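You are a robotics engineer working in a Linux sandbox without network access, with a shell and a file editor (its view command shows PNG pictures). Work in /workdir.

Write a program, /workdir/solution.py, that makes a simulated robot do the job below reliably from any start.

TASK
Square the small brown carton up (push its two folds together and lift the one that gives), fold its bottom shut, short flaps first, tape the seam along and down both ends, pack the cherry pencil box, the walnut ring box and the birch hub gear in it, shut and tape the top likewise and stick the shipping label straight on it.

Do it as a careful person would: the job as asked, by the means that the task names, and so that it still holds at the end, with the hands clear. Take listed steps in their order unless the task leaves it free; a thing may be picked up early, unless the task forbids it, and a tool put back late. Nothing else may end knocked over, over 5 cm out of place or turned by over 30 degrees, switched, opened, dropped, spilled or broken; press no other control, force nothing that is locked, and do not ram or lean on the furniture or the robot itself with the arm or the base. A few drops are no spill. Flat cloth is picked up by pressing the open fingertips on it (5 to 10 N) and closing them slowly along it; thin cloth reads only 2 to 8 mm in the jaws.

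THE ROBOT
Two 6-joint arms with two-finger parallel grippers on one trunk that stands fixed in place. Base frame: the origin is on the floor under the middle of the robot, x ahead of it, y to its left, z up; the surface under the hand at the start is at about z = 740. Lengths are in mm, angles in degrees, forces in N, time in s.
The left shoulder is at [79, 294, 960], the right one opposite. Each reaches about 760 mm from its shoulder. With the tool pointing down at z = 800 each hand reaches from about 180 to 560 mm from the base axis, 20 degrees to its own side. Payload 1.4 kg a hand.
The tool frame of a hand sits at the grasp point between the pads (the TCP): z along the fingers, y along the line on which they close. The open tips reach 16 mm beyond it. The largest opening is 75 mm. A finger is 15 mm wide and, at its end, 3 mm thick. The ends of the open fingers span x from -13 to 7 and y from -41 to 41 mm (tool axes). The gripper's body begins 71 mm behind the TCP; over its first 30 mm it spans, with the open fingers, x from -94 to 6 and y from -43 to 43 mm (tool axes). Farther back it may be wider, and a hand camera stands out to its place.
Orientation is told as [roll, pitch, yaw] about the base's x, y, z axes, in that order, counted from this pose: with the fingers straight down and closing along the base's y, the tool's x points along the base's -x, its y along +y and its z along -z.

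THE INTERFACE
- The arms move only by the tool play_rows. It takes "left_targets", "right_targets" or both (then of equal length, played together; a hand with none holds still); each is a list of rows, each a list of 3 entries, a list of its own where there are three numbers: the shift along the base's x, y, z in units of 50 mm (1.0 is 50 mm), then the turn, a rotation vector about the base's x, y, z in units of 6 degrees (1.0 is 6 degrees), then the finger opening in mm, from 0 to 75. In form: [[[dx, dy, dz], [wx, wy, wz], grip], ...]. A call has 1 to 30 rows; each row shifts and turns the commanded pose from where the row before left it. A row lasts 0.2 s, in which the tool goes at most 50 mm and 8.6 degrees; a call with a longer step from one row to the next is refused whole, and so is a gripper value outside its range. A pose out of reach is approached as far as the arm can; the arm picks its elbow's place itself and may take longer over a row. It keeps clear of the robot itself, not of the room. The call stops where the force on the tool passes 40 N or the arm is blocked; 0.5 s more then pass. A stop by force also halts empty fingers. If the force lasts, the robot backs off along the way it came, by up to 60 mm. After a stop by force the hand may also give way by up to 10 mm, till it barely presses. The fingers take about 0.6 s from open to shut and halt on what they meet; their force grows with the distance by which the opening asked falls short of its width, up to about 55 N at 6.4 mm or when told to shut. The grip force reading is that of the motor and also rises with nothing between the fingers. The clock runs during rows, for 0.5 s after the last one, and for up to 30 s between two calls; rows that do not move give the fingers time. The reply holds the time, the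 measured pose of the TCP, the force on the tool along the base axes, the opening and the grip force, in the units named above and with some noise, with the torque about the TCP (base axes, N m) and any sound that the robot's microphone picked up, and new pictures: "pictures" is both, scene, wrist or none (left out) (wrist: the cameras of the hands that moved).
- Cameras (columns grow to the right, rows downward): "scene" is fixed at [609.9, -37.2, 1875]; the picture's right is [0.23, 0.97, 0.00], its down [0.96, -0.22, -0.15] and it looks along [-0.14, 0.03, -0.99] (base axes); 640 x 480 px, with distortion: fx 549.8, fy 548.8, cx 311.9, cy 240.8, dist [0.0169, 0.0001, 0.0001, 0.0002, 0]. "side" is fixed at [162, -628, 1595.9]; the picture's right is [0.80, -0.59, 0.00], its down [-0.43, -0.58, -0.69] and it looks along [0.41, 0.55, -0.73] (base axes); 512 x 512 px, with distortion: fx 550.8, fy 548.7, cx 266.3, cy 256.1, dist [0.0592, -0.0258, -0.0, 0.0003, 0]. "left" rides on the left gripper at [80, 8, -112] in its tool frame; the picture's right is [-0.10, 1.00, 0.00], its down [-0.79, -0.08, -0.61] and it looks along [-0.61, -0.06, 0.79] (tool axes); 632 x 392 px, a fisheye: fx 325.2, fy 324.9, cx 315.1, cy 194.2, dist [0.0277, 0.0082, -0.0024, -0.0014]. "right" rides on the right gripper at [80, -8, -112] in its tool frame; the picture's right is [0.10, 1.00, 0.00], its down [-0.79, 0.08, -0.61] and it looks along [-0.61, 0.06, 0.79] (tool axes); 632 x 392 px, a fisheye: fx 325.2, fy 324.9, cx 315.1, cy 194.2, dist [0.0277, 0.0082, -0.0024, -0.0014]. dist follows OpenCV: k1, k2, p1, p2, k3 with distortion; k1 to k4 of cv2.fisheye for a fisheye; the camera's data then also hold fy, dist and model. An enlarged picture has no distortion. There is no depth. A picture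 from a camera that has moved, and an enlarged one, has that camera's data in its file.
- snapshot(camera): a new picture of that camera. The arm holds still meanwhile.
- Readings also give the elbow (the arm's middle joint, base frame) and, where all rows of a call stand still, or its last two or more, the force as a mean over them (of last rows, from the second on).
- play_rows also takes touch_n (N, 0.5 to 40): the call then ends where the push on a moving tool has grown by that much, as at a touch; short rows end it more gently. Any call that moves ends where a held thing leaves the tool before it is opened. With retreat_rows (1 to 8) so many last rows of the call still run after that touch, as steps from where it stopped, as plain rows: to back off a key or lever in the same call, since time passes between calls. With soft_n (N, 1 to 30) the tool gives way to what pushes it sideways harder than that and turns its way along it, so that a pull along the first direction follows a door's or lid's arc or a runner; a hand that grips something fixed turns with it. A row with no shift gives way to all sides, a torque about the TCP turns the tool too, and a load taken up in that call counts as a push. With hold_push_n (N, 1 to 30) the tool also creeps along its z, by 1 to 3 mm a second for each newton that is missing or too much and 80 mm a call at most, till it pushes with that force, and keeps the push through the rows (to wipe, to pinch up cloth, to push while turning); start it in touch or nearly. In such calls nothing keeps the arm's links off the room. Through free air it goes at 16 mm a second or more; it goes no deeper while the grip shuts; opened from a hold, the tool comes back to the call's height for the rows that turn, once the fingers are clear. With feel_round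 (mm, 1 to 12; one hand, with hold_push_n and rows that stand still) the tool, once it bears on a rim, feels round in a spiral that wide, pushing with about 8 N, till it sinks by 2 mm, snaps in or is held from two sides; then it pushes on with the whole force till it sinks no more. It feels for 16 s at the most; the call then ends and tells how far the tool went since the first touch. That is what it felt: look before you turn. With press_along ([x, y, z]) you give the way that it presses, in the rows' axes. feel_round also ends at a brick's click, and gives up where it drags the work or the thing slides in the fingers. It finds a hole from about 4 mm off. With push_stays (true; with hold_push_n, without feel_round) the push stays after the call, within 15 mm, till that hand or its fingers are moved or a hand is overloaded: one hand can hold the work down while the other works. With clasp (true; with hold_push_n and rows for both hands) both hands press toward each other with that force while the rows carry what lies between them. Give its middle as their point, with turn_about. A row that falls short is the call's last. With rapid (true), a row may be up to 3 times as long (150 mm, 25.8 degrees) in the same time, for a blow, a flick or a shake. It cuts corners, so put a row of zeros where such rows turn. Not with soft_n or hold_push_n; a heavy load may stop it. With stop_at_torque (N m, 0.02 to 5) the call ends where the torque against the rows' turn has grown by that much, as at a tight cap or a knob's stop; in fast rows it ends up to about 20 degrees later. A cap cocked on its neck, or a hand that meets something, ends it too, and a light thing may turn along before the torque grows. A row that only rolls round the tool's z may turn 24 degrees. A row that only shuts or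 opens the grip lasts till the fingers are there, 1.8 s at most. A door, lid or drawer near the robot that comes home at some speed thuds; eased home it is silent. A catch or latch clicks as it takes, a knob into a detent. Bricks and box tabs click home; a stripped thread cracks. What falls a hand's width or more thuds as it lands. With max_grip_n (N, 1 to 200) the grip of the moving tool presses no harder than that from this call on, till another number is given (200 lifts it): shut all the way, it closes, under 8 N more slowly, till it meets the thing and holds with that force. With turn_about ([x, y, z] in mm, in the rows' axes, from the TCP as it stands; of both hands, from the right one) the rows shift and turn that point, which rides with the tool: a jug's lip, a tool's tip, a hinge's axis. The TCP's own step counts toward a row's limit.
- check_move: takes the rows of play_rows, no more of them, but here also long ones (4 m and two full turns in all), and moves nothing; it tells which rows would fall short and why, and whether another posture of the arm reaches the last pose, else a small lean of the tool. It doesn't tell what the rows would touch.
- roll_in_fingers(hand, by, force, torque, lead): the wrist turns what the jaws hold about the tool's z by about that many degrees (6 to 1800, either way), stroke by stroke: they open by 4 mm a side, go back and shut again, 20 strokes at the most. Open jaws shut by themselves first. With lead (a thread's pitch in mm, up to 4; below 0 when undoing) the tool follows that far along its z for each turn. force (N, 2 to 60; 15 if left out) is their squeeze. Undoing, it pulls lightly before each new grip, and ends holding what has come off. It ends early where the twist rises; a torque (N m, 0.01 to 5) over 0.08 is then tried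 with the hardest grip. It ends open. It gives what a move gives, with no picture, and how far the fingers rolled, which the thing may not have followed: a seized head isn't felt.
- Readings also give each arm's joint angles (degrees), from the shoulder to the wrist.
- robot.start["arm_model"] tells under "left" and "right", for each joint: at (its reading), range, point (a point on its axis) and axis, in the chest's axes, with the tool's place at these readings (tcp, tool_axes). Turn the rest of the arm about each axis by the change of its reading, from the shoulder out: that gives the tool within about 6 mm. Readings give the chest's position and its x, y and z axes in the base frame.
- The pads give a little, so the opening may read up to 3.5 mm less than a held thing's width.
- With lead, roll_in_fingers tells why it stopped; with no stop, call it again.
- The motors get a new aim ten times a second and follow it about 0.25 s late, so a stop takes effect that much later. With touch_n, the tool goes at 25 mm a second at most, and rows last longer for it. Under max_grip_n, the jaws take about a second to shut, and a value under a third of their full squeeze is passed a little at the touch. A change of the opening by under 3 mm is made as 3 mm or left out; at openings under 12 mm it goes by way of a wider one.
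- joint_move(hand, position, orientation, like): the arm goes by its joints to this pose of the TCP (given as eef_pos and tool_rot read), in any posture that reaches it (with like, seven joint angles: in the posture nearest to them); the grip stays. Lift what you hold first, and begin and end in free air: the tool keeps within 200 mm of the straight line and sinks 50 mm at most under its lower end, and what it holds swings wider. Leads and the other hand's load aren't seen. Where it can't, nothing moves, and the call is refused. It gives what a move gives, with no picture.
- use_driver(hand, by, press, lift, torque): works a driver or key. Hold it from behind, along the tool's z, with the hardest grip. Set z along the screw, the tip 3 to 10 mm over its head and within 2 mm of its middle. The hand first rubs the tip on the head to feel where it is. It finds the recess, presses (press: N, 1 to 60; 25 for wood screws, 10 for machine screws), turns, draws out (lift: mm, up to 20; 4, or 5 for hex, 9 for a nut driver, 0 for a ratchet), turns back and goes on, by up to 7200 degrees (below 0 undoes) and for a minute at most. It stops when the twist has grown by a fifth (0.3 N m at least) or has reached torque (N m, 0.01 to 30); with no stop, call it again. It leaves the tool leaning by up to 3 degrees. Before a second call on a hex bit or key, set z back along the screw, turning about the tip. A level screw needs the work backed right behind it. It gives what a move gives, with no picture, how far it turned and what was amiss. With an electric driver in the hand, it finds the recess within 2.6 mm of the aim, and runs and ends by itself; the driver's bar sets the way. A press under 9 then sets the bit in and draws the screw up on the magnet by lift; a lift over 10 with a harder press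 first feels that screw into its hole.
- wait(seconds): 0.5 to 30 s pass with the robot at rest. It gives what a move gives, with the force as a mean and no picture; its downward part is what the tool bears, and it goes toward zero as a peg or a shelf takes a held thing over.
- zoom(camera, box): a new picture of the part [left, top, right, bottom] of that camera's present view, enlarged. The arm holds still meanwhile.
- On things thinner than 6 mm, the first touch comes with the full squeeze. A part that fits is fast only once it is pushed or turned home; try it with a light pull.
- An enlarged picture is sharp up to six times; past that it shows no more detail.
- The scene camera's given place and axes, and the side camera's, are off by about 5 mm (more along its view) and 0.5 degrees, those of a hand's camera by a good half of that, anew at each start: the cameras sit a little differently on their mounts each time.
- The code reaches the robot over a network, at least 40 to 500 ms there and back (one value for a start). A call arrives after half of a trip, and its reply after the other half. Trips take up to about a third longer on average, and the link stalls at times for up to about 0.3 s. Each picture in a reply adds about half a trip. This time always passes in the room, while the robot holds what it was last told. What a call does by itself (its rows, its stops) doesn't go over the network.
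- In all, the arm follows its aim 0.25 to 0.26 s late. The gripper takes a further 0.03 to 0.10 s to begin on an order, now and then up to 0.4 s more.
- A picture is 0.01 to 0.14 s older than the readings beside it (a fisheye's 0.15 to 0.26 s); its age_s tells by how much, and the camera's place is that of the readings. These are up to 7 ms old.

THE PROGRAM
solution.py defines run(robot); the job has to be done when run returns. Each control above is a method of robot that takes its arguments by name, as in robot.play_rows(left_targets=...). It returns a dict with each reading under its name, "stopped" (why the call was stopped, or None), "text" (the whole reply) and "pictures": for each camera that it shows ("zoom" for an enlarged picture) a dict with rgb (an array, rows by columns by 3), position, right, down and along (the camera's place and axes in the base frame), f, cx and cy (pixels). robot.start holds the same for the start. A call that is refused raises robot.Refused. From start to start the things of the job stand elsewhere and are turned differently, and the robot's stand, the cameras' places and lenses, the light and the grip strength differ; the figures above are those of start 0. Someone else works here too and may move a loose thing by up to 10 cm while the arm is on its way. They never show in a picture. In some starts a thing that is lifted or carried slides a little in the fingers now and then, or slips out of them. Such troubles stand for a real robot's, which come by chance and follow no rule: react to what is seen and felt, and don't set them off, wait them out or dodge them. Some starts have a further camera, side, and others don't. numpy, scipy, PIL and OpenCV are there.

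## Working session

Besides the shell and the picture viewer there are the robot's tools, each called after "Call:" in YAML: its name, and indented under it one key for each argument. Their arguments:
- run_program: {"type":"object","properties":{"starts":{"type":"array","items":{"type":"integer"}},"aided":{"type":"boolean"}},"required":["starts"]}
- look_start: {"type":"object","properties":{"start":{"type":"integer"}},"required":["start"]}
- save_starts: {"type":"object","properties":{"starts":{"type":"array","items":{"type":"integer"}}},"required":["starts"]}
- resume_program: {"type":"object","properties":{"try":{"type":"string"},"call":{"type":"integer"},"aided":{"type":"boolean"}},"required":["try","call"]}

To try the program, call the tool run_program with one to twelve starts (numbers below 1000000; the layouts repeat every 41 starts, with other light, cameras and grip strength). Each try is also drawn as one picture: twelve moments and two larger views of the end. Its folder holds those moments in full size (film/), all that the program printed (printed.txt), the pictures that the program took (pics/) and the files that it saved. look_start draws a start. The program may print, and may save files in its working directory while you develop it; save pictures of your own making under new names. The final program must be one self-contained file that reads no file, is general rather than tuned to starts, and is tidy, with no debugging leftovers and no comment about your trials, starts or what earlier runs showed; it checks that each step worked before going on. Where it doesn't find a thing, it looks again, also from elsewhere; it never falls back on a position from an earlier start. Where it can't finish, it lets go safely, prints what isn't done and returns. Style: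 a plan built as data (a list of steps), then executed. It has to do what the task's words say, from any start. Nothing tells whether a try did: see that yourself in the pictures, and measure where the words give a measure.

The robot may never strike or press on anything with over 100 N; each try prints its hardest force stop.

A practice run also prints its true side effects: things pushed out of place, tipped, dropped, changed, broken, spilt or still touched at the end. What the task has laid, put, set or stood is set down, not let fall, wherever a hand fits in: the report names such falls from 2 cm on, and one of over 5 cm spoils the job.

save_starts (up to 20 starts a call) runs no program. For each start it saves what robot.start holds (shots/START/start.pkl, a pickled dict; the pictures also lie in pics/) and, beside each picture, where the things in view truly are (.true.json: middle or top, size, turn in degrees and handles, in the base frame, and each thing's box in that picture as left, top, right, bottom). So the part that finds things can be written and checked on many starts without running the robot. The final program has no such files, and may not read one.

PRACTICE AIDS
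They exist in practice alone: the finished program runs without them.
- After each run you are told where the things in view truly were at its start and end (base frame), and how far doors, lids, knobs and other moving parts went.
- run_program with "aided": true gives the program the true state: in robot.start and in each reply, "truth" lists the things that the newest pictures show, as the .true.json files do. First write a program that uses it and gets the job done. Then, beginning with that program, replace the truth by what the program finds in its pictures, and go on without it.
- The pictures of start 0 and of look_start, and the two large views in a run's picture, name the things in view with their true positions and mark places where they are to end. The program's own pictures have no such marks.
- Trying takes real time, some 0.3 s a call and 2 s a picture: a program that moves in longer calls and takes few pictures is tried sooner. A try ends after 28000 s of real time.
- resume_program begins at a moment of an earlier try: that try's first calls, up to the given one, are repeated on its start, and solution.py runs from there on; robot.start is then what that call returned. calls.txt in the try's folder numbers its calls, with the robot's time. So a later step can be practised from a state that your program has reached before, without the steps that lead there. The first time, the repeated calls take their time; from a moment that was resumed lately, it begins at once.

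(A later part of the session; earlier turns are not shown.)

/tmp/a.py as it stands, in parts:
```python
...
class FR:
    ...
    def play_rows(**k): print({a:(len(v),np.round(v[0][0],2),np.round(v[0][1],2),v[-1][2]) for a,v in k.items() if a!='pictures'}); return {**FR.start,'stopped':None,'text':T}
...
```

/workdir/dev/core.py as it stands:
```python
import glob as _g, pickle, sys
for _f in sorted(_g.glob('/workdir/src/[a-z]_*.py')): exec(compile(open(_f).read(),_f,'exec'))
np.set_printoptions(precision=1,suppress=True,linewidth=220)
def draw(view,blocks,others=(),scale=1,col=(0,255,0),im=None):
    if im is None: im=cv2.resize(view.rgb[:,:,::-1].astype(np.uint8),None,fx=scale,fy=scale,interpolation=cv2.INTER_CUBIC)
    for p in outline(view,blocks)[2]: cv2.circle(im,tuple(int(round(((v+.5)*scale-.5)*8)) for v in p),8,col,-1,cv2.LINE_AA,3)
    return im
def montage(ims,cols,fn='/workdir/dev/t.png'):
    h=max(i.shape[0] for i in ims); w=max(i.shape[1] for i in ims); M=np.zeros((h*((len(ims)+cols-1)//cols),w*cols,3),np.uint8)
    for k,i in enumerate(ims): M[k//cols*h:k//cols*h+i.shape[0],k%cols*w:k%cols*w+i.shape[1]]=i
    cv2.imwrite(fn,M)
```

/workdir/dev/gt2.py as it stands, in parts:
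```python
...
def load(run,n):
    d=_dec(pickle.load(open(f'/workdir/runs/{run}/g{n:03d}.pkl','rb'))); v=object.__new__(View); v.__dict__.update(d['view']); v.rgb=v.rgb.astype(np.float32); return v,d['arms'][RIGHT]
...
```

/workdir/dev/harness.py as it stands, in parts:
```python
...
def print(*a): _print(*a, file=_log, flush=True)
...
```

```bash
cd /workdir && cp solution.py final_v3.py && ls runs/112_start120 runs/112_start120/film && sed -n 95,175p runs/112_start120/calls.txt | awk '{printf "%s:%s:%s ", $1,$2,$4}'; echo; ls runs/112_start120/pics | grep png | tr '\n' ' '; cat src/j_pack.py src/d_things.py
```

```text
runs/112_start120:
calls.txt
film
film.png
pics
printed.txt
solution.py

runs/112_start120/film:
00_0s.png
01_27s.png
02_74s.png
03_104s.png
04_133s.png
05_169s.png
06_237s.png
07_295s.png
08_365s.png
09_453s.png
10_622s.png
11_705s.png
95:202.1:play_rows 96:204.1:play_rows 97:205.3:play_rows 98:206.9:wait 99:207.2:zoom 100:207.8:snapshot 101:211.3:play_rows 102:212.9:wait 103:214.0:play_rows 104:215.5:wait 105:216.6:play_rows 106:218.1:wait 107:218.5:zoom 108:219.1:snapshot 109:222.7:play_rows 110:224.2:wait 111:226.1:play_rows 112:227.6:play_rows 113:229.5:play_rows 114:230.7:play_rows 115:232.3:wait 116:232.7:zoom 117:233.2:snapshot 118:236.7:play_rows 119:238.2:wait 120:239.3:play_rows 121:240.9:wait 122:242.0:play_rows 123:243.6:wait 124:244.0:zoom 125:244.6:snapshot 126:248.2:play_rows 127:249.8:wait 128:250.9:play_rows 129:252.4:wait 130:253.6:play_rows 131:255.2:wait 132:257.1:play_rows 133:258.6:play_rows 134:260.4:play_rows 135:261.8:play_rows 136:263.4:wait 137:263.7:zoom 138:264.3:snapshot 139:267.6:play_rows 140:269.2:wait 141:270.3:play_rows 142:271.9:wait 143:273.0:play_rows 144:274.6:wait 145:274.9:zoom 146:275.5:snapshot 147:279.4:play_rows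 148:281.1:wait 149:283.1:play_rows 150:284.6:play_rows 151:286.5:play_rows 152:287.9:play_rows 153:289.4:wait 154:289.8:zoom 155:290.4:snapshot 156:293.9:play_rows 157:295.5:wait 158:296.6:play_rows 159:298.2:wait 160:299.3:play_rows 161:300.9:wait 162:301.3:zoom 163:301.9:snapshot 164:305.5:play_rows 165:307.0:wait 166:308.9:play_rows 167:310.4:play_rows 168:312.3:play_rows 169:313.6:play_rows 170:315.2:wait 171:315.5:zoom 172:316.1:snapshot 173:319.4:play_rows 174:321.0:wait 175:322.1:play_rows 
000_left.png 000_right.png 000_scene.png 000_side.png 005_scene.png 006_left.png 007_right.png 008_scene.png 011_left.png 015_left.png 020_right.png 024_right.png 028_zoom.png 029_zoom.png 030_zoom.png 032_zoom.png 033_zoom.png 035_zoom.png 036_zoom.png 041_left.png 044_left.png 049_right.png 053_right.png 059_zoom.png 060_left.png 064_zoom.png 065_left.png 081_zoom.png 082_left.png 086_zoom.png 087_left.png 103_zoom.png 104_left.png 112_zoom.png 113_left.png 122_zoom.png 123_left.png 131_zoom.png 132_left.png 141_zoom.png 142_left.png 150_zoom.png 151_left.png 165_zoom.png 166_left.png 173_zoom.png 174_left.png 183_zoom.png 184_left.png 192_zoom.png 193_left.png 202_zoom.png 203_left.png 213_zoom.png 214_left.png 225_zoom.png 228_zoom.png 229_left.png 239_zoom.png 240_left.png 249_zoom.png 250_left.png 257_zoom.png 258_left.png 267_zoom.png 268_left.png 275_zoom.png 276_left.png 287_zoom.png 288_left.png 296_zoom.png 297_left.png 305_zoom.png 306_left.png 316_zoom.png 317_left.png 325_zoom.png 326_left.png 332_zoom.png 333_left.png 348_zoom.png 351_zoom.png 352_left.png 361_zoom.png 362_left.png 371_zoom.png 372_left.png 379_zoom.png 380_left.png 389_zoom.png 390_left.png 397_zoom.png 398_left.png 406_zoom.png 407_left.png 413_zoom.png 414_left.png 424_zoom.png 425_left.png 432_zoom.png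 434_left.png 444_zoom.png 445_left.png 452_zoom.png 453_left.png 
# ----------------------------------------------------------------------------- packing

def across(hand, thing, lean, x=0, tilt=0):
    """A hold across a thing, the fingers leaning along it, and tilted if need be."""
    return Hold(hand, thing, (x + 7 * sin(lean), 0, GRIP_HEIGHT[thing] + 7 * abs(sin(lean)) + 24 * abs(sin(tilt))),
                turn(tilt * X) @ aim(tan(lean) * X - Z, -X), worth=25 - 1.2 * abs(tilt))


def all_holds(hand, thing):
    holds = [across(hand, thing, lean, x, tilt) for lean in (0, 20, 35, 48, -15) for x in (0, -40, 40) if abs(x) < thing.span / 3
             for tilt in ((0,) if thing is GEAR else (0, -19, 19))]
    by_hub = [Hold(hand, GEAR, (4, 0, 20), turn(a * Z) @ tool(0, lean), 25, 3) for a in (0, 15) for lean in (-15, 46, 49, 52)]
    return holds + by_hub * (thing is GEAR)


GRIP_HEIGHT = {PENCIL_BOX: 13, RING_BOX: 17, GEAR: 1}
PACKING = {GEAR: (across(LEFT, GEAR, 35), (77, 28), 14),        # the hold, the fingertips' place in the carton, their tilt
           RING_BOX: (across(LEFT, RING_BOX, 16, 20), (39, 30), 16),
           PENCIL_BOX: (across(LEFT, PENCIL_BOX, 35, 42), (72, -28), -12)}
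FLOOR = TABLE + 2.5 * BOARD
READY = vec(420, 330, 0)                                        # about where the left hand takes a thing most easily


def in_the_way(job):
    """Where the carton and the hands at it will sweep over the table, as long as it is still to be formed."""
    if job.box.stance == UPRIGHT:
        return []
    return [*(lying(*place, (390, 270, 60)) for place in np.linspace(job.box.numbers[:3], job.opening_place, 6)[1:]),
            lying(*job.opening_place, (530, 140, 60)), lying(*job.spot, WORK_YAW, (300, 230, 60)),
            lying(*job.forming[:2], job.forming[2] + 10, (430, 250, 60)), lying(*job.turning, (330, 220, 60))]


def lies_aside(job, thing, place):
    return all(block.gap(thing.cover(place)) > 8 for block in in_the_way(job))


def lies_ready(job, thing, place):
    """Whether the thing is out of the carton's way there, and the left hand can take it for packing."""
    box = job.box if job.box.stance == UPRIGHT else Box((*(job.turning + 15 * Y), 90, 0, 0, 0, 0), UPRIGHT)
    blocks = job.things(thing) + job.walls() + box.plates()
    return lies_aside(job, thing, place) and any(
        PACKING[thing][0].ease(job, place + (0, 0, a), blocks) > 3 for a in range(0, 360, thing.period))


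def free_places(job, thing):
    """Places on the table where a thing is well clear of all else, the handiest first."""
    places = np.array(list(itertools.product(range(240, 660, 20), range(-800, 480, 20), range(-90, 91, 30))), float)
    balls = thing.cover(places)
    room = np.min([block.gap(balls) for block in job.blocks(thing)], 0)
    places = places[(job.margin(balls[..., :3]).min(-1) > 55) & (room > 35)]
    return places[np.argsort(norm((places - READY) * (1, 1, 0.3)), kind='stable')]


def way_out(job, thing):
    """A free way over the table for a thing, and the shut fingertips on the thing, behind its middle, that can draw it."""
    start, blocks = job.places[thing], job.blocks(thing)
    own, top = turn(-start[2] * Z), (2 * thing.shape[0].c[2] + 4) * Z

    def liking(way):
        room = min(block.gap(thing.cover(start + far * way)) for block in blocks for far in (20, 45, 70))
        return 10 * min(room, 10) - norm((start + 70 * way - READY) * LEVEL)

    for way in sorted(heading(np.arange(0, 360, 20)), key=liking, reverse=True)[:6]:
        presses = [Hold(hand, thing, own @ (top - 18 * way), own @ tool(yaw, lean, roll), worth=25 - lean / 5, shut=True)
                   for hand in HANDS for yaw in range(0, 360, 30) for lean in (10, 28, 45) for roll in range(0, 360, 90)]
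        ease = [min(press.worth, *(press.ease(job, start + far * way, blocks) for far in (0, 70))) for press in presses]
        if max(ease) >= 0:
            return way, presses[np.argmax(ease)]
    raise Fault(f'the {thing.name} is out of reach')


def draw_out(job, thing):
    """Draws a thing that lies too cramped for any hold a little way over the table."""
    way, press = way_out(job, thing)
    hand = press.hand
    job.park(OTHER[hand])
    if reach_for(job, press):
        start, end = job.places[thing], job.places[thing] + 70 * way
        job.move(rows=4, **{hand: At(press.at(start, -4).p, push=-5 * Z)})
        job.move(8, rows=2, **{hand: [At(push=3 * way - 5 * Z), At(press.at(end, -4).p), At(push=STILL)]})
        job.places[thing] = end
        job.move(15, **{hand: [press.at(end, 25), press.at(end, 25, 70)]})
        job.find(thing, hand, free=[hand])


def bring(job, thing, lies_well, hands):
    """Moves a thing until it lies well. The second hand only passes it to the first."""
    holds = {hand: all_holds(hand, thing) for hand in hands}
    for _ in range(5):
        if lies_well(job, thing, job.places[thing]):
            return
        if not (hand := next((hand for hand in hands if easiest(job, holds[hand])), None)):
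            draw_out(job, thing)
            continue
        job.park(OTHER[hand])
        hold = pick(job, *holds[hand])
        blocks = job.blocks()

        def will_do(place):
            if hand == hands[0]:
                return lies_well(job, thing, place)
            return any(other.ease(job, place, blocks) > 3 for other in holds[hands[0]])

        places = (place for place in free_places(job, thing) if hold.ease(job, place, blocks) > 0 and will_do(place))
        put(job, hold, next(places, job.taken[thing][-1]))
    raise Fault(f'there is no good place for the {thing.name}')


def make_room(job):
    """Lays the goods ready for packing, or merely aside where the table has no such place left."""
    for thing in sorted(ITEMS, key=lambda item: -job.places[item][1]):
        if any(lies_ready(job, thing, place) for place in (job.places[thing], *free_places(job, thing))):
            bring(job, thing, lies_ready, (LEFT, RIGHT))
        else:
            bring(job, thing, lies_aside, (RIGHT, LEFT))
    job.park(*HANDS)


def inside(box, thing, up):
    """The thing held so high over its place in the carton; the hand leans so that it and its camera pass between the flaps."""
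    hold, place, tilt = PACKING[thing]
    height = FLOOR + hold.tip[2] * cos(tilt) + thing.width / 2 * abs(sin(tilt)) + up
    return At(box.at(*place) * LEVEL + height * Z, turn(tilt * box.u) @ hold.at((0, 0, box.yaw)).R, None, STILL)


def bring_to_packing(job):
    """Shifts the carton unless the left hand gets into it, also if it has been nudged away a little."""
    def poses(box):
        return [inside(box, thing, up) for thing in PACKING if thing not in job.packed for up in (0, 195)]

    nudged = job.box.but(x=job.box['x'] + 7, y=job.box['y'] - 16)
    if min(map(job.left.leeway, poses(nudged))) < 2 or off_turning(job) and job.ease(LEFT, poses(job.box), 75, job.things()) < 0:
        shift_box(job, job.turning + (-10, 5, 0))
        job.park(RIGHT)


def pack(job, thing):
    """Sets a thing down in the carton, on its bottom or on what lies there."""
    hold = PACKING[thing][0]
    bring(job, thing, lies_ready, (LEFT, RIGHT))
    job.park(RIGHT)
    pick(job, hold)
    box = job.approach(lambda box: {LEFT: inside(box, thing, 195)}, shear=2)
    check_hold(job, hold)
    job.move(15, left=[inside(box, thing, 185), inside(box, thing, 150)])
    for up in (110, 55):
        job.rig.settle(LEFT)
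        job.move(8, left=inside(box, thing, up))
    job.move(6, left=inside(box, thing, 1))
    job.rig.rest()
    short = job.left.now.p[2] - job.left.goal.p[2]
    if short > 35:
        raise Fault(f'the {thing.name} does not go down into the carton')
    if short > 10:
        job.move(6, left=inside(box, thing, short - 3))
    release(job, hold, 10)
    job.packed.append(thing)
    job.move(10, left=inside(box, thing, 185))

# ----------------------------------------------------------------------------- the other things

class Thing:
    """Something that lies on the table at a place (x, y, yaw). All else is given in its own axes: the blocks
    whose outline shows in a kind of image, the blocks and balls that cover it, and how wide it is in the jaws."""

    def __init__(self, name, kind, shape, bulk=None, balls=None, width=0, weight=0, middle=(0, 0, 0), period=360, sketch=None):
        self.name, self.kind, self.shape, self.bulk, self.balls = name, kind, shape, bulk or shape, np.array(balls)
        self.width, self.weight, self.middle, self.period = width, weight, vec(*middle), period
        self.sketch = sketch or shape
        self.span = 2 * max(norm(block.c[:2]) + norm(block.half[:2]) for block in self.shape)

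    def model(self, place):
        return set_down(self.shape, *place)

    def rough(self, place):
        return set_down(self.sketch, *place)

    def blocks(self, place):
        return set_down(self.bulk, *place)

    def cover(self, place):
        return laid(self.balls, place)


def laid(balls, places):
    places = np.asarray(places, float)
    return placed(balls, places * LEVEL + TABLE * Z, turn(places[..., 2:] * Z))


def standing(x, y, size):
    return Block((x, y, size[2] / 2), size)


GUN = Thing('tape gun', redness, [Block((-89, -17.5, 29), (127, 21, 30)), *drum((36, 8.5, 54), 37.5, 1)],
            [standing(-89, -17.5, (128, 22, 46)), *drum((36, 8.5, 29), 54, 58, n=4), standing(122, -36, (64, 54, 58))],
            [(x, -17.5, 29, 19) for x in (-137, -110, -80, -50)] + [(141.5, -50.5, z, 13) for z in (14, 31, 48)]
            + [(36 + 30 * cos(a), 8.5 + 30 * sin(a), 31, 28) for a in range(0, 360, 60)] + [(110, -25, 22, 22)],
            width=22, weight=3.8, middle=(25, 0, 30))
PENCIL_BOX = Thing('pencil box', warmth, [standing(0, 0, (150, 48, 34))],
                   balls=[(x, 0, 17, 29) for x in range(-54, 55, 27)], width=48, weight=1, middle=(0, 0, 17), period=180)
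RING_BOX = Thing('ring box', warmth, [standing(0, 0, (52, 52, 40))],
                 balls=[(0, 0, 20, 38)], width=52, weight=0.5, middle=(0, 0, 20), period=90)
GEAR = Thing('hub gear', faint_warmth, [Block((0, 0, 6), (54, 4.5, 12), turn(a * Z)) for a in range(0, 180, 30)]
             + drum((0, 0, 6), 19, 12, n=4) + drum((0, 0, 14), 12.5, 28, n=4), drum((0, 0, 14), 28, 28, n=4),
             balls=[(0, 0, 10, 29)], width=53, weight=0.2, middle=(0, 0, 8), period=30, sketch=drum((0, 0, 8), 24, 16, n=3))
LABEL = Thing('label', paleness, [Block((0, 0, 75), (114, 76, 0.4))],
              [standing(28, 0, (120, 122, 74)), standing(-44, 0, (28, 76, 76))])
FLAT_CARTON = Thing('carton', warmth, [standing(0, 0, (373, 253, 8))], period=180,
                    balls=[(182.5 * x / 6, 122.5 * y / 4, 4, 4)
                           for x in range(-6, 7) for y in range(-4, 5) if abs(x) == 6 or abs(y) == 4])
PLACARD = Thing('placard', lightness, [Block((-21, 0, 130), (1, 421, 300), turn(30 * Y))],
                [Block((x, 0, 130), (4, 424, 304), turn(lean * Y)) for x, lean in ((-21, 30), (76, -10))]
                + [standing(3, 0, (198, 424, 10))])
TABLE_TOP = Thing('table', coolness, [Block((0, 0, 0), (700, 1200, 0.2))])
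WALLS = [standing(0, 700, (3000, 200, 1500)), standing(450, 0, (200, 3000, 1500))]
ITEMS = PENCIL_BOX, RING_BOX, GEAR
```

View /workdir/runs/112_start120/film.png

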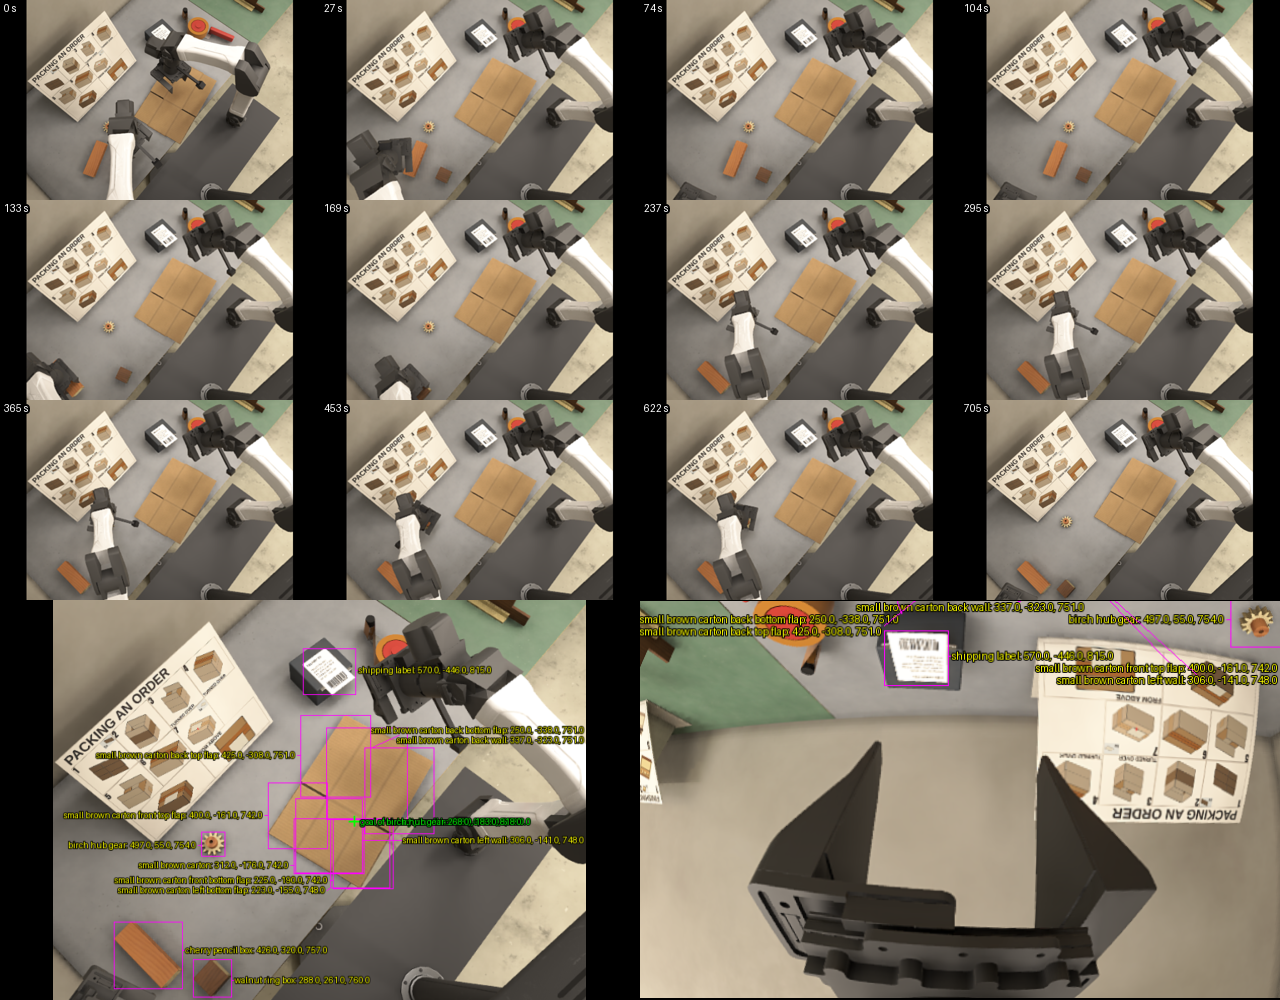

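```bash
cd /workdir && cat dev/mv.py; python3 dev/mv.py 1 2 '112_start120/pics/104_left.png' '112_start120/pics/113_left.png' '112_start120/pics/123_left.png' '112_start120/pics/132_left.png' '112_start120/pics/240_left.png' '112_start120/pics/258_left.png'; for f in 104 113 132 151 240 258 453; do python3 -c "
import json;d=json.load(open('runs/112_start120/pics/${f}_left.json'));print($f,{k:v for k,v in d.items() if k in('position','along','right')})"; done
```

```text
exec(open('/workdir/dev/core.py').read())
import glob
k=float(sys.argv[1]); n=int(sys.argv[2]); ims=[]
for a in sys.argv[3:]:
    for f in sorted(glob.glob('/workdir/runs/'+a)):
        im=cv2.imread(f); im=cv2.resize(im,None,fx=k*480/im.shape[0],fy=k*480/im.shape[0],interpolation=cv2.INTER_AREA); cv2.putText(im,f.split('start')[1][:22],(4,16),0,.5,(0,255,255),1); ims.append(im)
montage(ims,n)
104 {'position': [325.9, 19.2, 928.6], 'right': [-0.2396, 0.9703, 0.0311], 'along': [0.8188, 0.2192, -0.5305]}
113 {'position': [344.5, 26.6, 873.8], 'right': [-0.2408, 0.9699, 0.0365], 'along': [0.8159, 0.2226, -0.5337]}
132 {'position': [344.6, 22.5, 874.5], 'right': [-0.2556, 0.9661, 0.0354], 'along': [0.813, 0.2345, -0.533]}
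151 {'position': [347.8, 21.0, 874.9], 'right': [-0.2666, 0.9632, 0.0346], 'along': [0.8109, 0.2436, -0.532]}
240 {'position': [362.4, -4.6, 877.3], 'right': [-0.4375, 0.8988, 0.0278], 'along': [0.7553, 0.3841, -0.531]}
258 {'position': [479.1, 187.2, 874.2], 'right': [0.9982, -0.0312, 0.0522], 'along': [0.0013, -0.8464, -0.5324]}
453 {'position': [450.2, 178.5, 875.8], 'right': [0.9461, 0.32, 0.0509], 'along': [0.2978, -0.7963, -0.5267]}
```

View /workdir/dev/t.png

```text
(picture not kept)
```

```bash
cd /workdir && cat src/c_view.py
```

```text
# ----------------------------------------------------------------------------- pictures

class View:
    """A picture and its camera."""

    def __init__(self, picture):
        self.rgb = np.asarray(picture['rgb'], np.float32)
        self.eye = np.array(picture['position'], float)
        self.axes = np.c_[picture['right'], picture['down'], picture['along']]
        self.f, self.centre = vec(picture['f'], picture.get('fy', picture['f'])), vec(picture['cx'], picture['cy'])
        self.fisheye = picture.get('model') == 'fisheye'
        self.dist = np.array(picture.get('dist', np.zeros(5)), float)
        self.size = vec(*self.rgb.shape[1::-1])
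        self.hidden = np.zeros(self.rgb.shape[:2], np.uint8)
        self.images = {}

    def image(self, kind):
        if kind not in self.images:
            self.images[kind] = kind(self.rgb)
        return self.images[kind]

    def moved(self, shift, spin):
        view = copy.copy(self)
        view.eye, view.axes = self.eye + shift, turn(spin) @ self.axes
        return view

    def bend(self, r):
        k = self.dist
        if self.fisheye:
            r = np.arctan(r)
            return r * (1 + r ** 2 * (k[0] + r ** 2 * (k[1] + r ** 2 * (k[2] + r ** 2 * k[3]))))
        return r * (1 + r ** 2 * k[0] + np.minimum(r, 1) ** 4 * k[1])

    def project(self, points):
        p = (points - self.eye) @ self.axes
        flat = p[..., :2] / np.maximum(p[..., 2:], 1e-3)
        r = norm(flat)[..., None] + 1e-9
        return self.centre + self.f * flat * self.bend(r) / r

    def rays(self, pixels):
        bent = (pixels - self.centre) / self.f
        table = tan(np.linspace(0, 80, 400))
        r = norm(bent)[..., None] + 1e-9
        flat = bent * np.interp(r, self.bend(table), table) / r
        return unit(np.concatenate([flat, np.ones_like(r)], -1)) @ self.axes.T

    def hide(self, points):
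        """Marks the part of the picture that these points span as hidden."""
        if ((points - self.eye) @ self.axes[:, 2] > 5).all():
            hull = cv2.convexHull(np.clip(self.project(points), -5000, 5000).astype(np.int32))
            cv2.fillConvexPoly(self.hidden, hull, 1)
            cv2.polylines(self.hidden, [hull], True, 1, 7)

    def hide_balls(self, balls):
        ring = np.array([heading(a) for a in range(0, 360, 30)]) @ self.axes.T
        for ball in balls:
            self.hide(ball[:3] + ball[3] * ring)

    def without(self, blocks):
        view = copy.copy(self)
        view.hidden = self.hidden.copy()
        for block in blocks:
            view.hide(block.corners())
        return view

    def shows(self, pixels, border=4):
        inside = ((pixels > border) & (pixels < self.size - border)).all(-1)
        return inside & (sample(self.hidden, pixels) == 0)


def gripper_hulls(opening):
    """Corner points of both fingers and of the gripper's body, in tool axes."""
    finger = np.array([(x, y + opening / 2, z) for z, xs, ys in ((16, (-10, 4), (0, 3)), (-15, (-22, 5), (0, 13)),
                                                                 (-55, (-60, 7), (0, 28)), (-71, (-60, 7), (0, 28)))
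                       for x in xs for y in ys])
    body = np.array([(x, y, z) for x in (-60, 8) for y in (-46, -15, 15, 46) for z in (-66, -110)], float)
    return finger, finger * (1, -1, 1), body


def sample(image, pixels):
    flat = pixels.reshape(-1, 2)
    values = ndimage.map_coordinates(image, flat.T[::-1], order=1, mode='nearest')
    return values.reshape(pixels.shape[:-1])


def tint(rgb):
    """How much redder than blue each pixel is, counted from the grey of the table and the robot."""
    rgb = cv2.GaussianBlur(rgb, (0, 0), 0.7)
    excess = (rgb[..., 0] - rgb[..., 2]) / (rgb.sum(-1) + 25)
    return excess - np.percentile(excess[rgb.sum(-1) > 120], 15)


def warmth(rgb):
    """Card and wood against grey things."""
    return np.clip((tint(rgb) - 0.03) / 0.16, 0, 1)


def faint_warmth(rgb):
    return np.minimum(2.2 * warmth(rgb), 1)


def redness(rgb):
    rgb = cv2.GaussianBlur(rgb, (0, 0), 0.7)
    return np.clip((rgb @ vec(1, -2, 1) / (rgb.sum(-1) + 25) - 0.06) / 0.22, 0, 1)


def lightness(rgb):
    """Paper against darker things, with the print taken out."""
    return np.log(cv2.morphologyEx(cv2.GaussianBlur(rgb.mean(-1), (0, 0), 0.7), cv2.MORPH_CLOSE, np.ones((5, 5))) + 5) / 0.3


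def coolness(rgb):
    """The grey table against the walls, the floor and the next table."""
    rgb = cv2.GaussianBlur(rgb, (0, 0), 1)
    return (rgb[..., 2] - rgb[..., 1]) / (rgb.sum(-1) + 25) / 0.04


def paleness(rgb):
    """Paper against the table and darker things, with the print taken out."""
    light = cv2.morphologyEx(cv2.GaussianBlur(rgb.min(-1), (0, 0), 0.7), cv2.MORPH_CLOSE, np.ones((5, 5)))
    return np.clip(light / np.percentile(light, 99.7) * 2.2 - 1.1, 0, 1)


def outline(view, blocks, step=7, whole=False):
    """Points on the blocks' outline, whole or as far as it shows: block, local place, pixel, outward direction."""
    which, local, pixels, outward = [], [], [], []
    for i, block in enumerate(blocks):
        eye = (view.eye - block.c) @ block.axes / block.half
        for k, a, b in itertools.product(range(3), (-1, 1), (-1, 1)):
            if (a * eye[k - 1] > 1) == (b * eye[k - 2] > 1):
                continue
            n = int(min(2 * block.half[k] * view.f[0] / norm(view.eye - block.c) / step, 30))
            if n == 0:
                continue
            edge = np.roll(np.c_[np.linspace(-1, 1, n + 2)[1:-1], np.full(n, b), np.full(n, a)], k, 1)
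            px = view.project(block.points(edge))
            across = unit(view.project(block.points(edge) + block.axes[:, k]) - px + 1e-12) @ [[0, 1], [-1, 0]]
            inner = view.project(block.points(edge * np.roll([1, 0.99, 0.99], k)))
            across *= np.sign(((px - inner) * across).sum(-1, keepdims=True))
            which, local, pixels, outward = which + [i] * n, local + [edge], pixels + [px], outward + [across]
    if not which:
        return np.zeros(0, int), np.zeros((0, 3)), np.zeros((0, 2)), np.zeros((0, 2))
    which, local, pixels, outward = np.array(which), np.vstack(local), np.vstack(pixels), np.vstack(outward)
    free = view.shows(pixels) | whole
    for reach in (1.5, 4):
        rays = view.rays(pixels + reach * outward)
        for block in blocks:
            free &= np.isinf(block.depth(view.eye, rays))
    return which[free], local[free], pixels[free], outward[free]


def located(blocks, which, local):
    c, half, axes = (np.array([getattr(b, name) for b in blocks])[which] for name in ('c', 'half', 'axes'))
    return c + (axes @ (local * half)[..., None])[..., 0]


def edges_near(image, pixels, outward, reach):
    """For each point, how far outward the image steps down most within its reach, and by how much."""
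    steps = np.arange(-1, 1.001, 0.5 / (reach.max(initial=0) + 4)) * (reach.max(initial=0) + 4)
    profile = sample(image, pixels[:, None] + steps[:, None] * outward[:, None])
    drop = ndimage.correlate1d(profile, np.r_[1, 2, 3, 3, 3, 2, 0, -2, -3, -3, -3, -2, -1] / 14, mode='nearest')
    far = np.abs(steps) / (reach[:, None] + 3)
    best = np.clip(np.where(far < 1, drop * (1 - 0.4 * far ** 2), -1).argmax(1), 1, len(steps) - 2)
    before, peak, after = (drop[np.arange(len(best)), best + k] for k in (-1, 0, 1))
    return steps[best] + 0.5 * np.clip((after - before) / (4 * peak - 2 * before - 2 * after + 1e-6), -1, 1), peak


def search(views, model, guesses, shifts, kind=warmth, step=8):
    """How well the best of the guesses does, each shifted over the table (its first two numbers), and that one."""
    best = -1, guesses[0]
    for guess in guesses:
        blocks, total, count = model(guess), np.zeros(len(shifts)), 5
        for view in views:
            which, local, _, outward = outline(view, blocks, np.interp(step, (5, 8), (4.5, 12)), whole=True)
            points, across = located(blocks, which, local) + shifts[:, None], 0.8 * step * outward @ view.axes[:, :2].T
            inner, outer = view.project(points - across), view.project(points + across)
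            drop = np.clip(sample(view.image(kind), inner) - sample(view.image(kind), outer), -1, 1)
            total, count = total + np.where(view.shows(inner) & view.shows(outer), drop, 0.3).sum(1), count + len(which)
        if total.max() / count > best[0]:
            best = total.max() / count, np.r_[guess[:2] + shifts[total.argmax(), :2], guess[2:]]
    return best


def fit(views, model, guess, spread, sway, kind=warmth):
    """Moves a model's outline onto the edges in the views, whose cameras may move as sway allows.

    The unknowns are counted in standard deviations. Returns them, their covariance, and for each view
    how many points of the outline it shows and how many of those lie on an edge."""
    n = len(guess)

    def scene(s):
        moves = (sway @ s[n:]).reshape(-1, 6)
        return model(guess + spread * s[:n]), [view.moved(move[:3], move[3:]) for view, move in zip(views, moves)]

    def shifts(s):
        blocks, moved = scene(s)
        return np.concatenate([((view.project(located(blocks, *m[:2])) - m[2]) * m[3]).sum(-1)
                               for view, m in zip(moved, marks)])

    s = np.zeros(n + sway.shape[1])
    for wide in (1.5, 1, 0.5, 0.25, 0.1, 0):
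        blocks, moved = scene(s)
        marks = [outline(view, blocks) for view in moved]
        cuts = np.cumsum([len(m[0]) for m in marks])[:-1]
        J = np.stack([shifts(s + d) / 0.01 for d in 0.01 * np.eye(len(s))], -1)
        blur = np.hypot(0.7, 0.7 * np.concatenate([view.f[0] / norm(located(blocks, *m[:2]) - view.eye)
                                                   for view, m in zip(moved, marks)]))
        reach = np.clip(wide * norm(J), 2 * blur, 40)
        found = [edges_near(view.image(kind), m[2], m[3], r) for view, m, r in zip(views, marks, np.split(reach, cuts))]
        offset, strength = (np.concatenate(f) for f in zip(*found))
        step = np.zeros(len(s))
        for scale in np.geomspace(reach, np.maximum(1.5 * blur, reach / 4), 6):
            weight = np.clip(2.5 * strength - 0.4, 0, 1) / (1 + ((J @ step - offset) / scale) ** 2) ** 2 / (5 * blur ** 2)
            H = J.T @ (weight[:, None] * J) + np.eye(len(s))
            step = np.linalg.solve(H, J.T @ (weight * offset) - s)
        s = s + step
    on_edge = np.split((strength > 0.25) & (np.abs(J @ step - offset) < 2.2 * blur), cuts)
    return s, np.linalg.inv(H), np.array([(len(e), e.sum()) for e in on_edge])


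class Eyes:
    """Takes pictures, finds things in them, and learns on the way how the cameras and the arms are off."""

    PART = {'scene': slice(0, 6), LEFT: slice(6, 27), RIGHT: slice(27, 48)}

    def __init__(self, rig):
        self.rig, self.scene_error = rig, np.zeros(6)
        self.doubt = linalg.block_diag(np.diag(vec(4, 4, 7, 0.4, 0.4, 0.4) ** 2), rig.left.doubt(), rig.right.doubt())
        self.scene = View(rig.robot.start['pictures']['scene'])

    @property
    def error(self):
        return np.r_[self.scene_error, self.rig.left.error, self.rig.right.error]

    def forget(self, hand):
        """The passing joint offsets do not outlast a long move."""
        passing = self.PART[hand].start + np.arange(6, 12)
        self.doubt[passing], self.doubt[:, passing] = 0, 0
        self.doubt[passing, passing] = Arm.DOUBT[6:12] ** 2
        self.rig.arms[hand].believe(self.rig.arms[hand].error * (np.arange(21) // 6 != 1))

    def look(self, camera='scene', around=None, size=None, at_cargo=False):
        """A new view; that of the scene camera may be enlarged to show so many millimetres around a point."""
        self.rig.rest()
        if around is None:
            view = View(self.rig.call('snapshot', camera=camera)['pictures'][camera])
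        else:
            whole = self.scene
            half = min(size / 2 * whole.f[0] / norm(around - whole.eye), whole.size[1] / 2) * whole.size / whole.size[1]
            middle = np.clip(whole.project(around), half, whole.size - half)
            box = [int(v) for v in (*(middle - half), *(middle + half))]
            view = View(self.rig.call('zoom', camera=camera, box=box)['pictures']['zoom'])

        def placement(error):
            if camera == 'scene':
                return view.eye + error[:3], turn(error[3:6]) @ view.axes
            arm, error = self.rig.arms[camera], error[self.PART[camera]]
            (tcp, R), (read_tcp, read_R) = arm.pose(error=error), arm.reading
            return tcp + R @ read_R.T @ (view.eye - read_tcp), R @ turn(error[18:]) @ read_R.T @ view.axes

        eye, axes = placement(self.error)
        nudged = [placement(self.error + d) for d in 0.01 * np.eye(48)]
        view.response = np.array([np.r_[e - eye, turn_of(a @ axes.T)] for e, a in nudged]).T / 0.01
        view.eye, view.axes, view.error = eye, axes, self.error
        for hand, arm in self.rig.arms.items():
            tcp, R = arm.pose()
            if hand == camera:
                for hull in gripper_hulls(arm.width):
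                    view.hide(tcp + hull @ R.T)
            else:
                view.hide_balls(arm_balls(hand, arm.angles(), arm.width) + (0, 0, 0, 4))
            if arm.cargo is not None and not at_cargo:
                view.hide_balls(placed(arm.cargo, tcp, R))
        return view.without([PLATFORM, HEAD])

    def updated(self, view):
        move = view.response @ (self.error - view.error)
        return view.moved(move[:3], move[3:])

    def locate(self, views, model, guesses, spread, least=0.55, **options):
        """The model's numbers that fit the views best, or None where they do not show it."""
        spread, n = np.array(spread, float), len(spread)
        root = np.linalg.cholesky(self.doubt + 1e-9 * np.eye(48))
        U, S, Vt = np.linalg.svd(np.vstack([view.response for view in views]) @ root, full_matrices=False)
        views = [self.updated(view) for view in views]
        fits = [(guess, *fit(views, model, guess, spread, U * S, **options)) for guess in np.array(guesses, float)]
        guess, s, covariance, counts = max(fits, key=lambda f: f[3].sum(0) @ (-0.5, 1) - f[1] @ f[1] / 2)
        shown, on_edge = counts.T
        if on_edge.sum() < max(12, least * shown.sum()):
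            return None
        if (on_edge >= (least - 0.1) * shown - 5).all() and norm(s[n:]) < 3 + len(s[n:]) ** 0.5:
            basis = root @ Vt.T
            self.learn(basis @ s[n:], basis @ (np.eye(len(S)) - covariance[n:, n:]) @ basis.T)
        return guess + spread * s[:n]

    def learn(self, change, gain):
        error = self.error + change
        self.scene_error, self.doubt = error[:6], self.doubt - gain
        for hand, arm in self.rig.arms.items():
            arm.believe(error[self.PART[hand]])

    def touched(self, hand, level):
        """Learns from a touch that the fingertips are at this height."""
        def height(error):
            tcp, R = self.rig.arms[hand].pose(error=error[self.PART[hand]])
            return (tcp + R @ TIP)[2]

        self.rig.rest()
        miss = level - height(self.error)
        slope = np.array([height(self.error + d) - height(self.error) for d in 0.01 * np.eye(48)]) / 0.01
        along, variance = self.doubt @ slope, slope @ self.doubt @ slope + 1.2 ** 2
        if abs(miss) < 4 * variance ** 0.5 + 3:
            self.learn(along * miss / variance, np.outer(along, along) / variance)

    def vantage(self, hand, target, blocks, sights=(), distance=(290, 430), height=(35, 85)):
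        """Joint angles near the present ones from which the hand's camera sees the target from a new side."""
        random, n = np.random.default_rng(len(sights)), 6000
        rise = random.uniform(*height, (n, 1))
        sight = cos(rise) * heading(random.uniform(-180, 180, n)) - sin(rise) * Z
        R = aim(sight, random.normal(size=(n, 3))) @ turn(24 * Y)
        q = inverse(hand, target - random.uniform(*distance, (n, 1)) * sight - R @ vec(80, 8 * SIDE[hand], -112), R)
        cost = np.abs((q - self.rig.arms[hand].q) * RATES).max(1) + np.where(leeway(q) < 8, np.inf, 0)
        for other in sights:
            cost += 4 * np.maximum(35 - np.degrees(np.arccos(np.clip(sight @ other, -1, 1))), 0)
        best = np.argsort(cost)[:min(300, np.isfinite(cost).sum())]
        free = best[self.rig.gap(hand, q[best], 75, blocks) > 40]
        if not len(free):
            raise Fault(f'the {hand} hand finds no place to look from')
        return q[free[0]], sight[free[0]]
```

```bash
cd /workdir && cat > solution.py <<'E'
def run(robot):
    s = robot.start
    print(s['text'][:900])
    robot.snapshot(camera='left')
    robot.snapshot(camera='side')
    for k in range(2):
        r = robot.play_rows(left_targets=[[[0, 0, 0], [0, 0, 0], 75]] * 4, pictures='none')
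        r = robot.play_rows(left_targets=[[[0, 0, -0.06], [0, 0, 0], 75]] * 2 + [[[0, 0, 0], [0, 0, 0], 75]] * 3, pictures='none')
        print('open', r['left_eef_pos'], r['left_contact_force'])
        r = robot.play_rows(left_targets=[[[0, 0, 0], [0, 0, 0], 0]] * 5, pictures='none')
        print('shut', r['left_eef_pos'], r['left_contact_force'], r['left_width'], r['left_grip_force'], r['stopped'])
        robot.snapshot(camera='left')
E
tail -45 runs/112_start109/calls.txt | awk '{printf "%s:%s:%s ", $1,$2,$4}'; echo; ls runs/112_start109/pics | grep png | tail -22 | tr '\n' ' '; python3 dev/mv.py 0.7 4 $(ls runs/112_start109/pics/*.png | tail -16 | sed 's#runs/##')
```

```text
678:1184.7:zoom 679:1185.0:snapshot 680:1190.1:play_rows 681:1191.5:wait 682:1191.7:zoom 683:1192.0:snapshot 684:1197.6:play_rows 685:1198.9:wait 686:1200.7:play_rows 687:1203.2:play_rows 688:1205.1:play_rows 689:1207.3:play_rows 690:1208.6:play_rows 691:1209.7:play_rows 692:1211.2:play_rows 693:1212.9:play_rows 694:1215.6:play_rows 695:1217.0:wait 696:1217.2:zoom 697:1219.9:play_rows 698:1221.2:play_rows 699:1222.6:wait 700:1222.8:zoom 701:1225.7:play_rows 702:1227.1:wait 703:1227.3:snapshot 704:1230.3:play_rows 705:1232.7:play_rows 706:1234.1:wait 707:1234.2:snapshot 708:1236.7:play_rows 709:1240.4:play_rows 710:1241.7:play_rows 711:1243.0:wait 712:1243.2:zoom 713:1246.1:play_rows 714:1247.5:wait 715:1247.7:snapshot 716:1250.9:play_rows 717:1253.5:play_rows 718:1254.8:wait 719:1255.0:snapshot 720:1257.4:play_rows 721:1261.0:play_rows 722:1262.3:play_rows 
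645_left.png 656_zoom.png 657_right.png 661_zoom.png 662_right.png 665_zoom.png 666_right.png 671_right.png 675_right.png 730_zoom.png 731_zoom.png 734_zoom.png 735_right.png 738_zoom.png 739_right.png 753_zoom.png 757_zoom.png 760_left.png 764_right.png 769_zoom.png 772_left.png 776_right.png 
```

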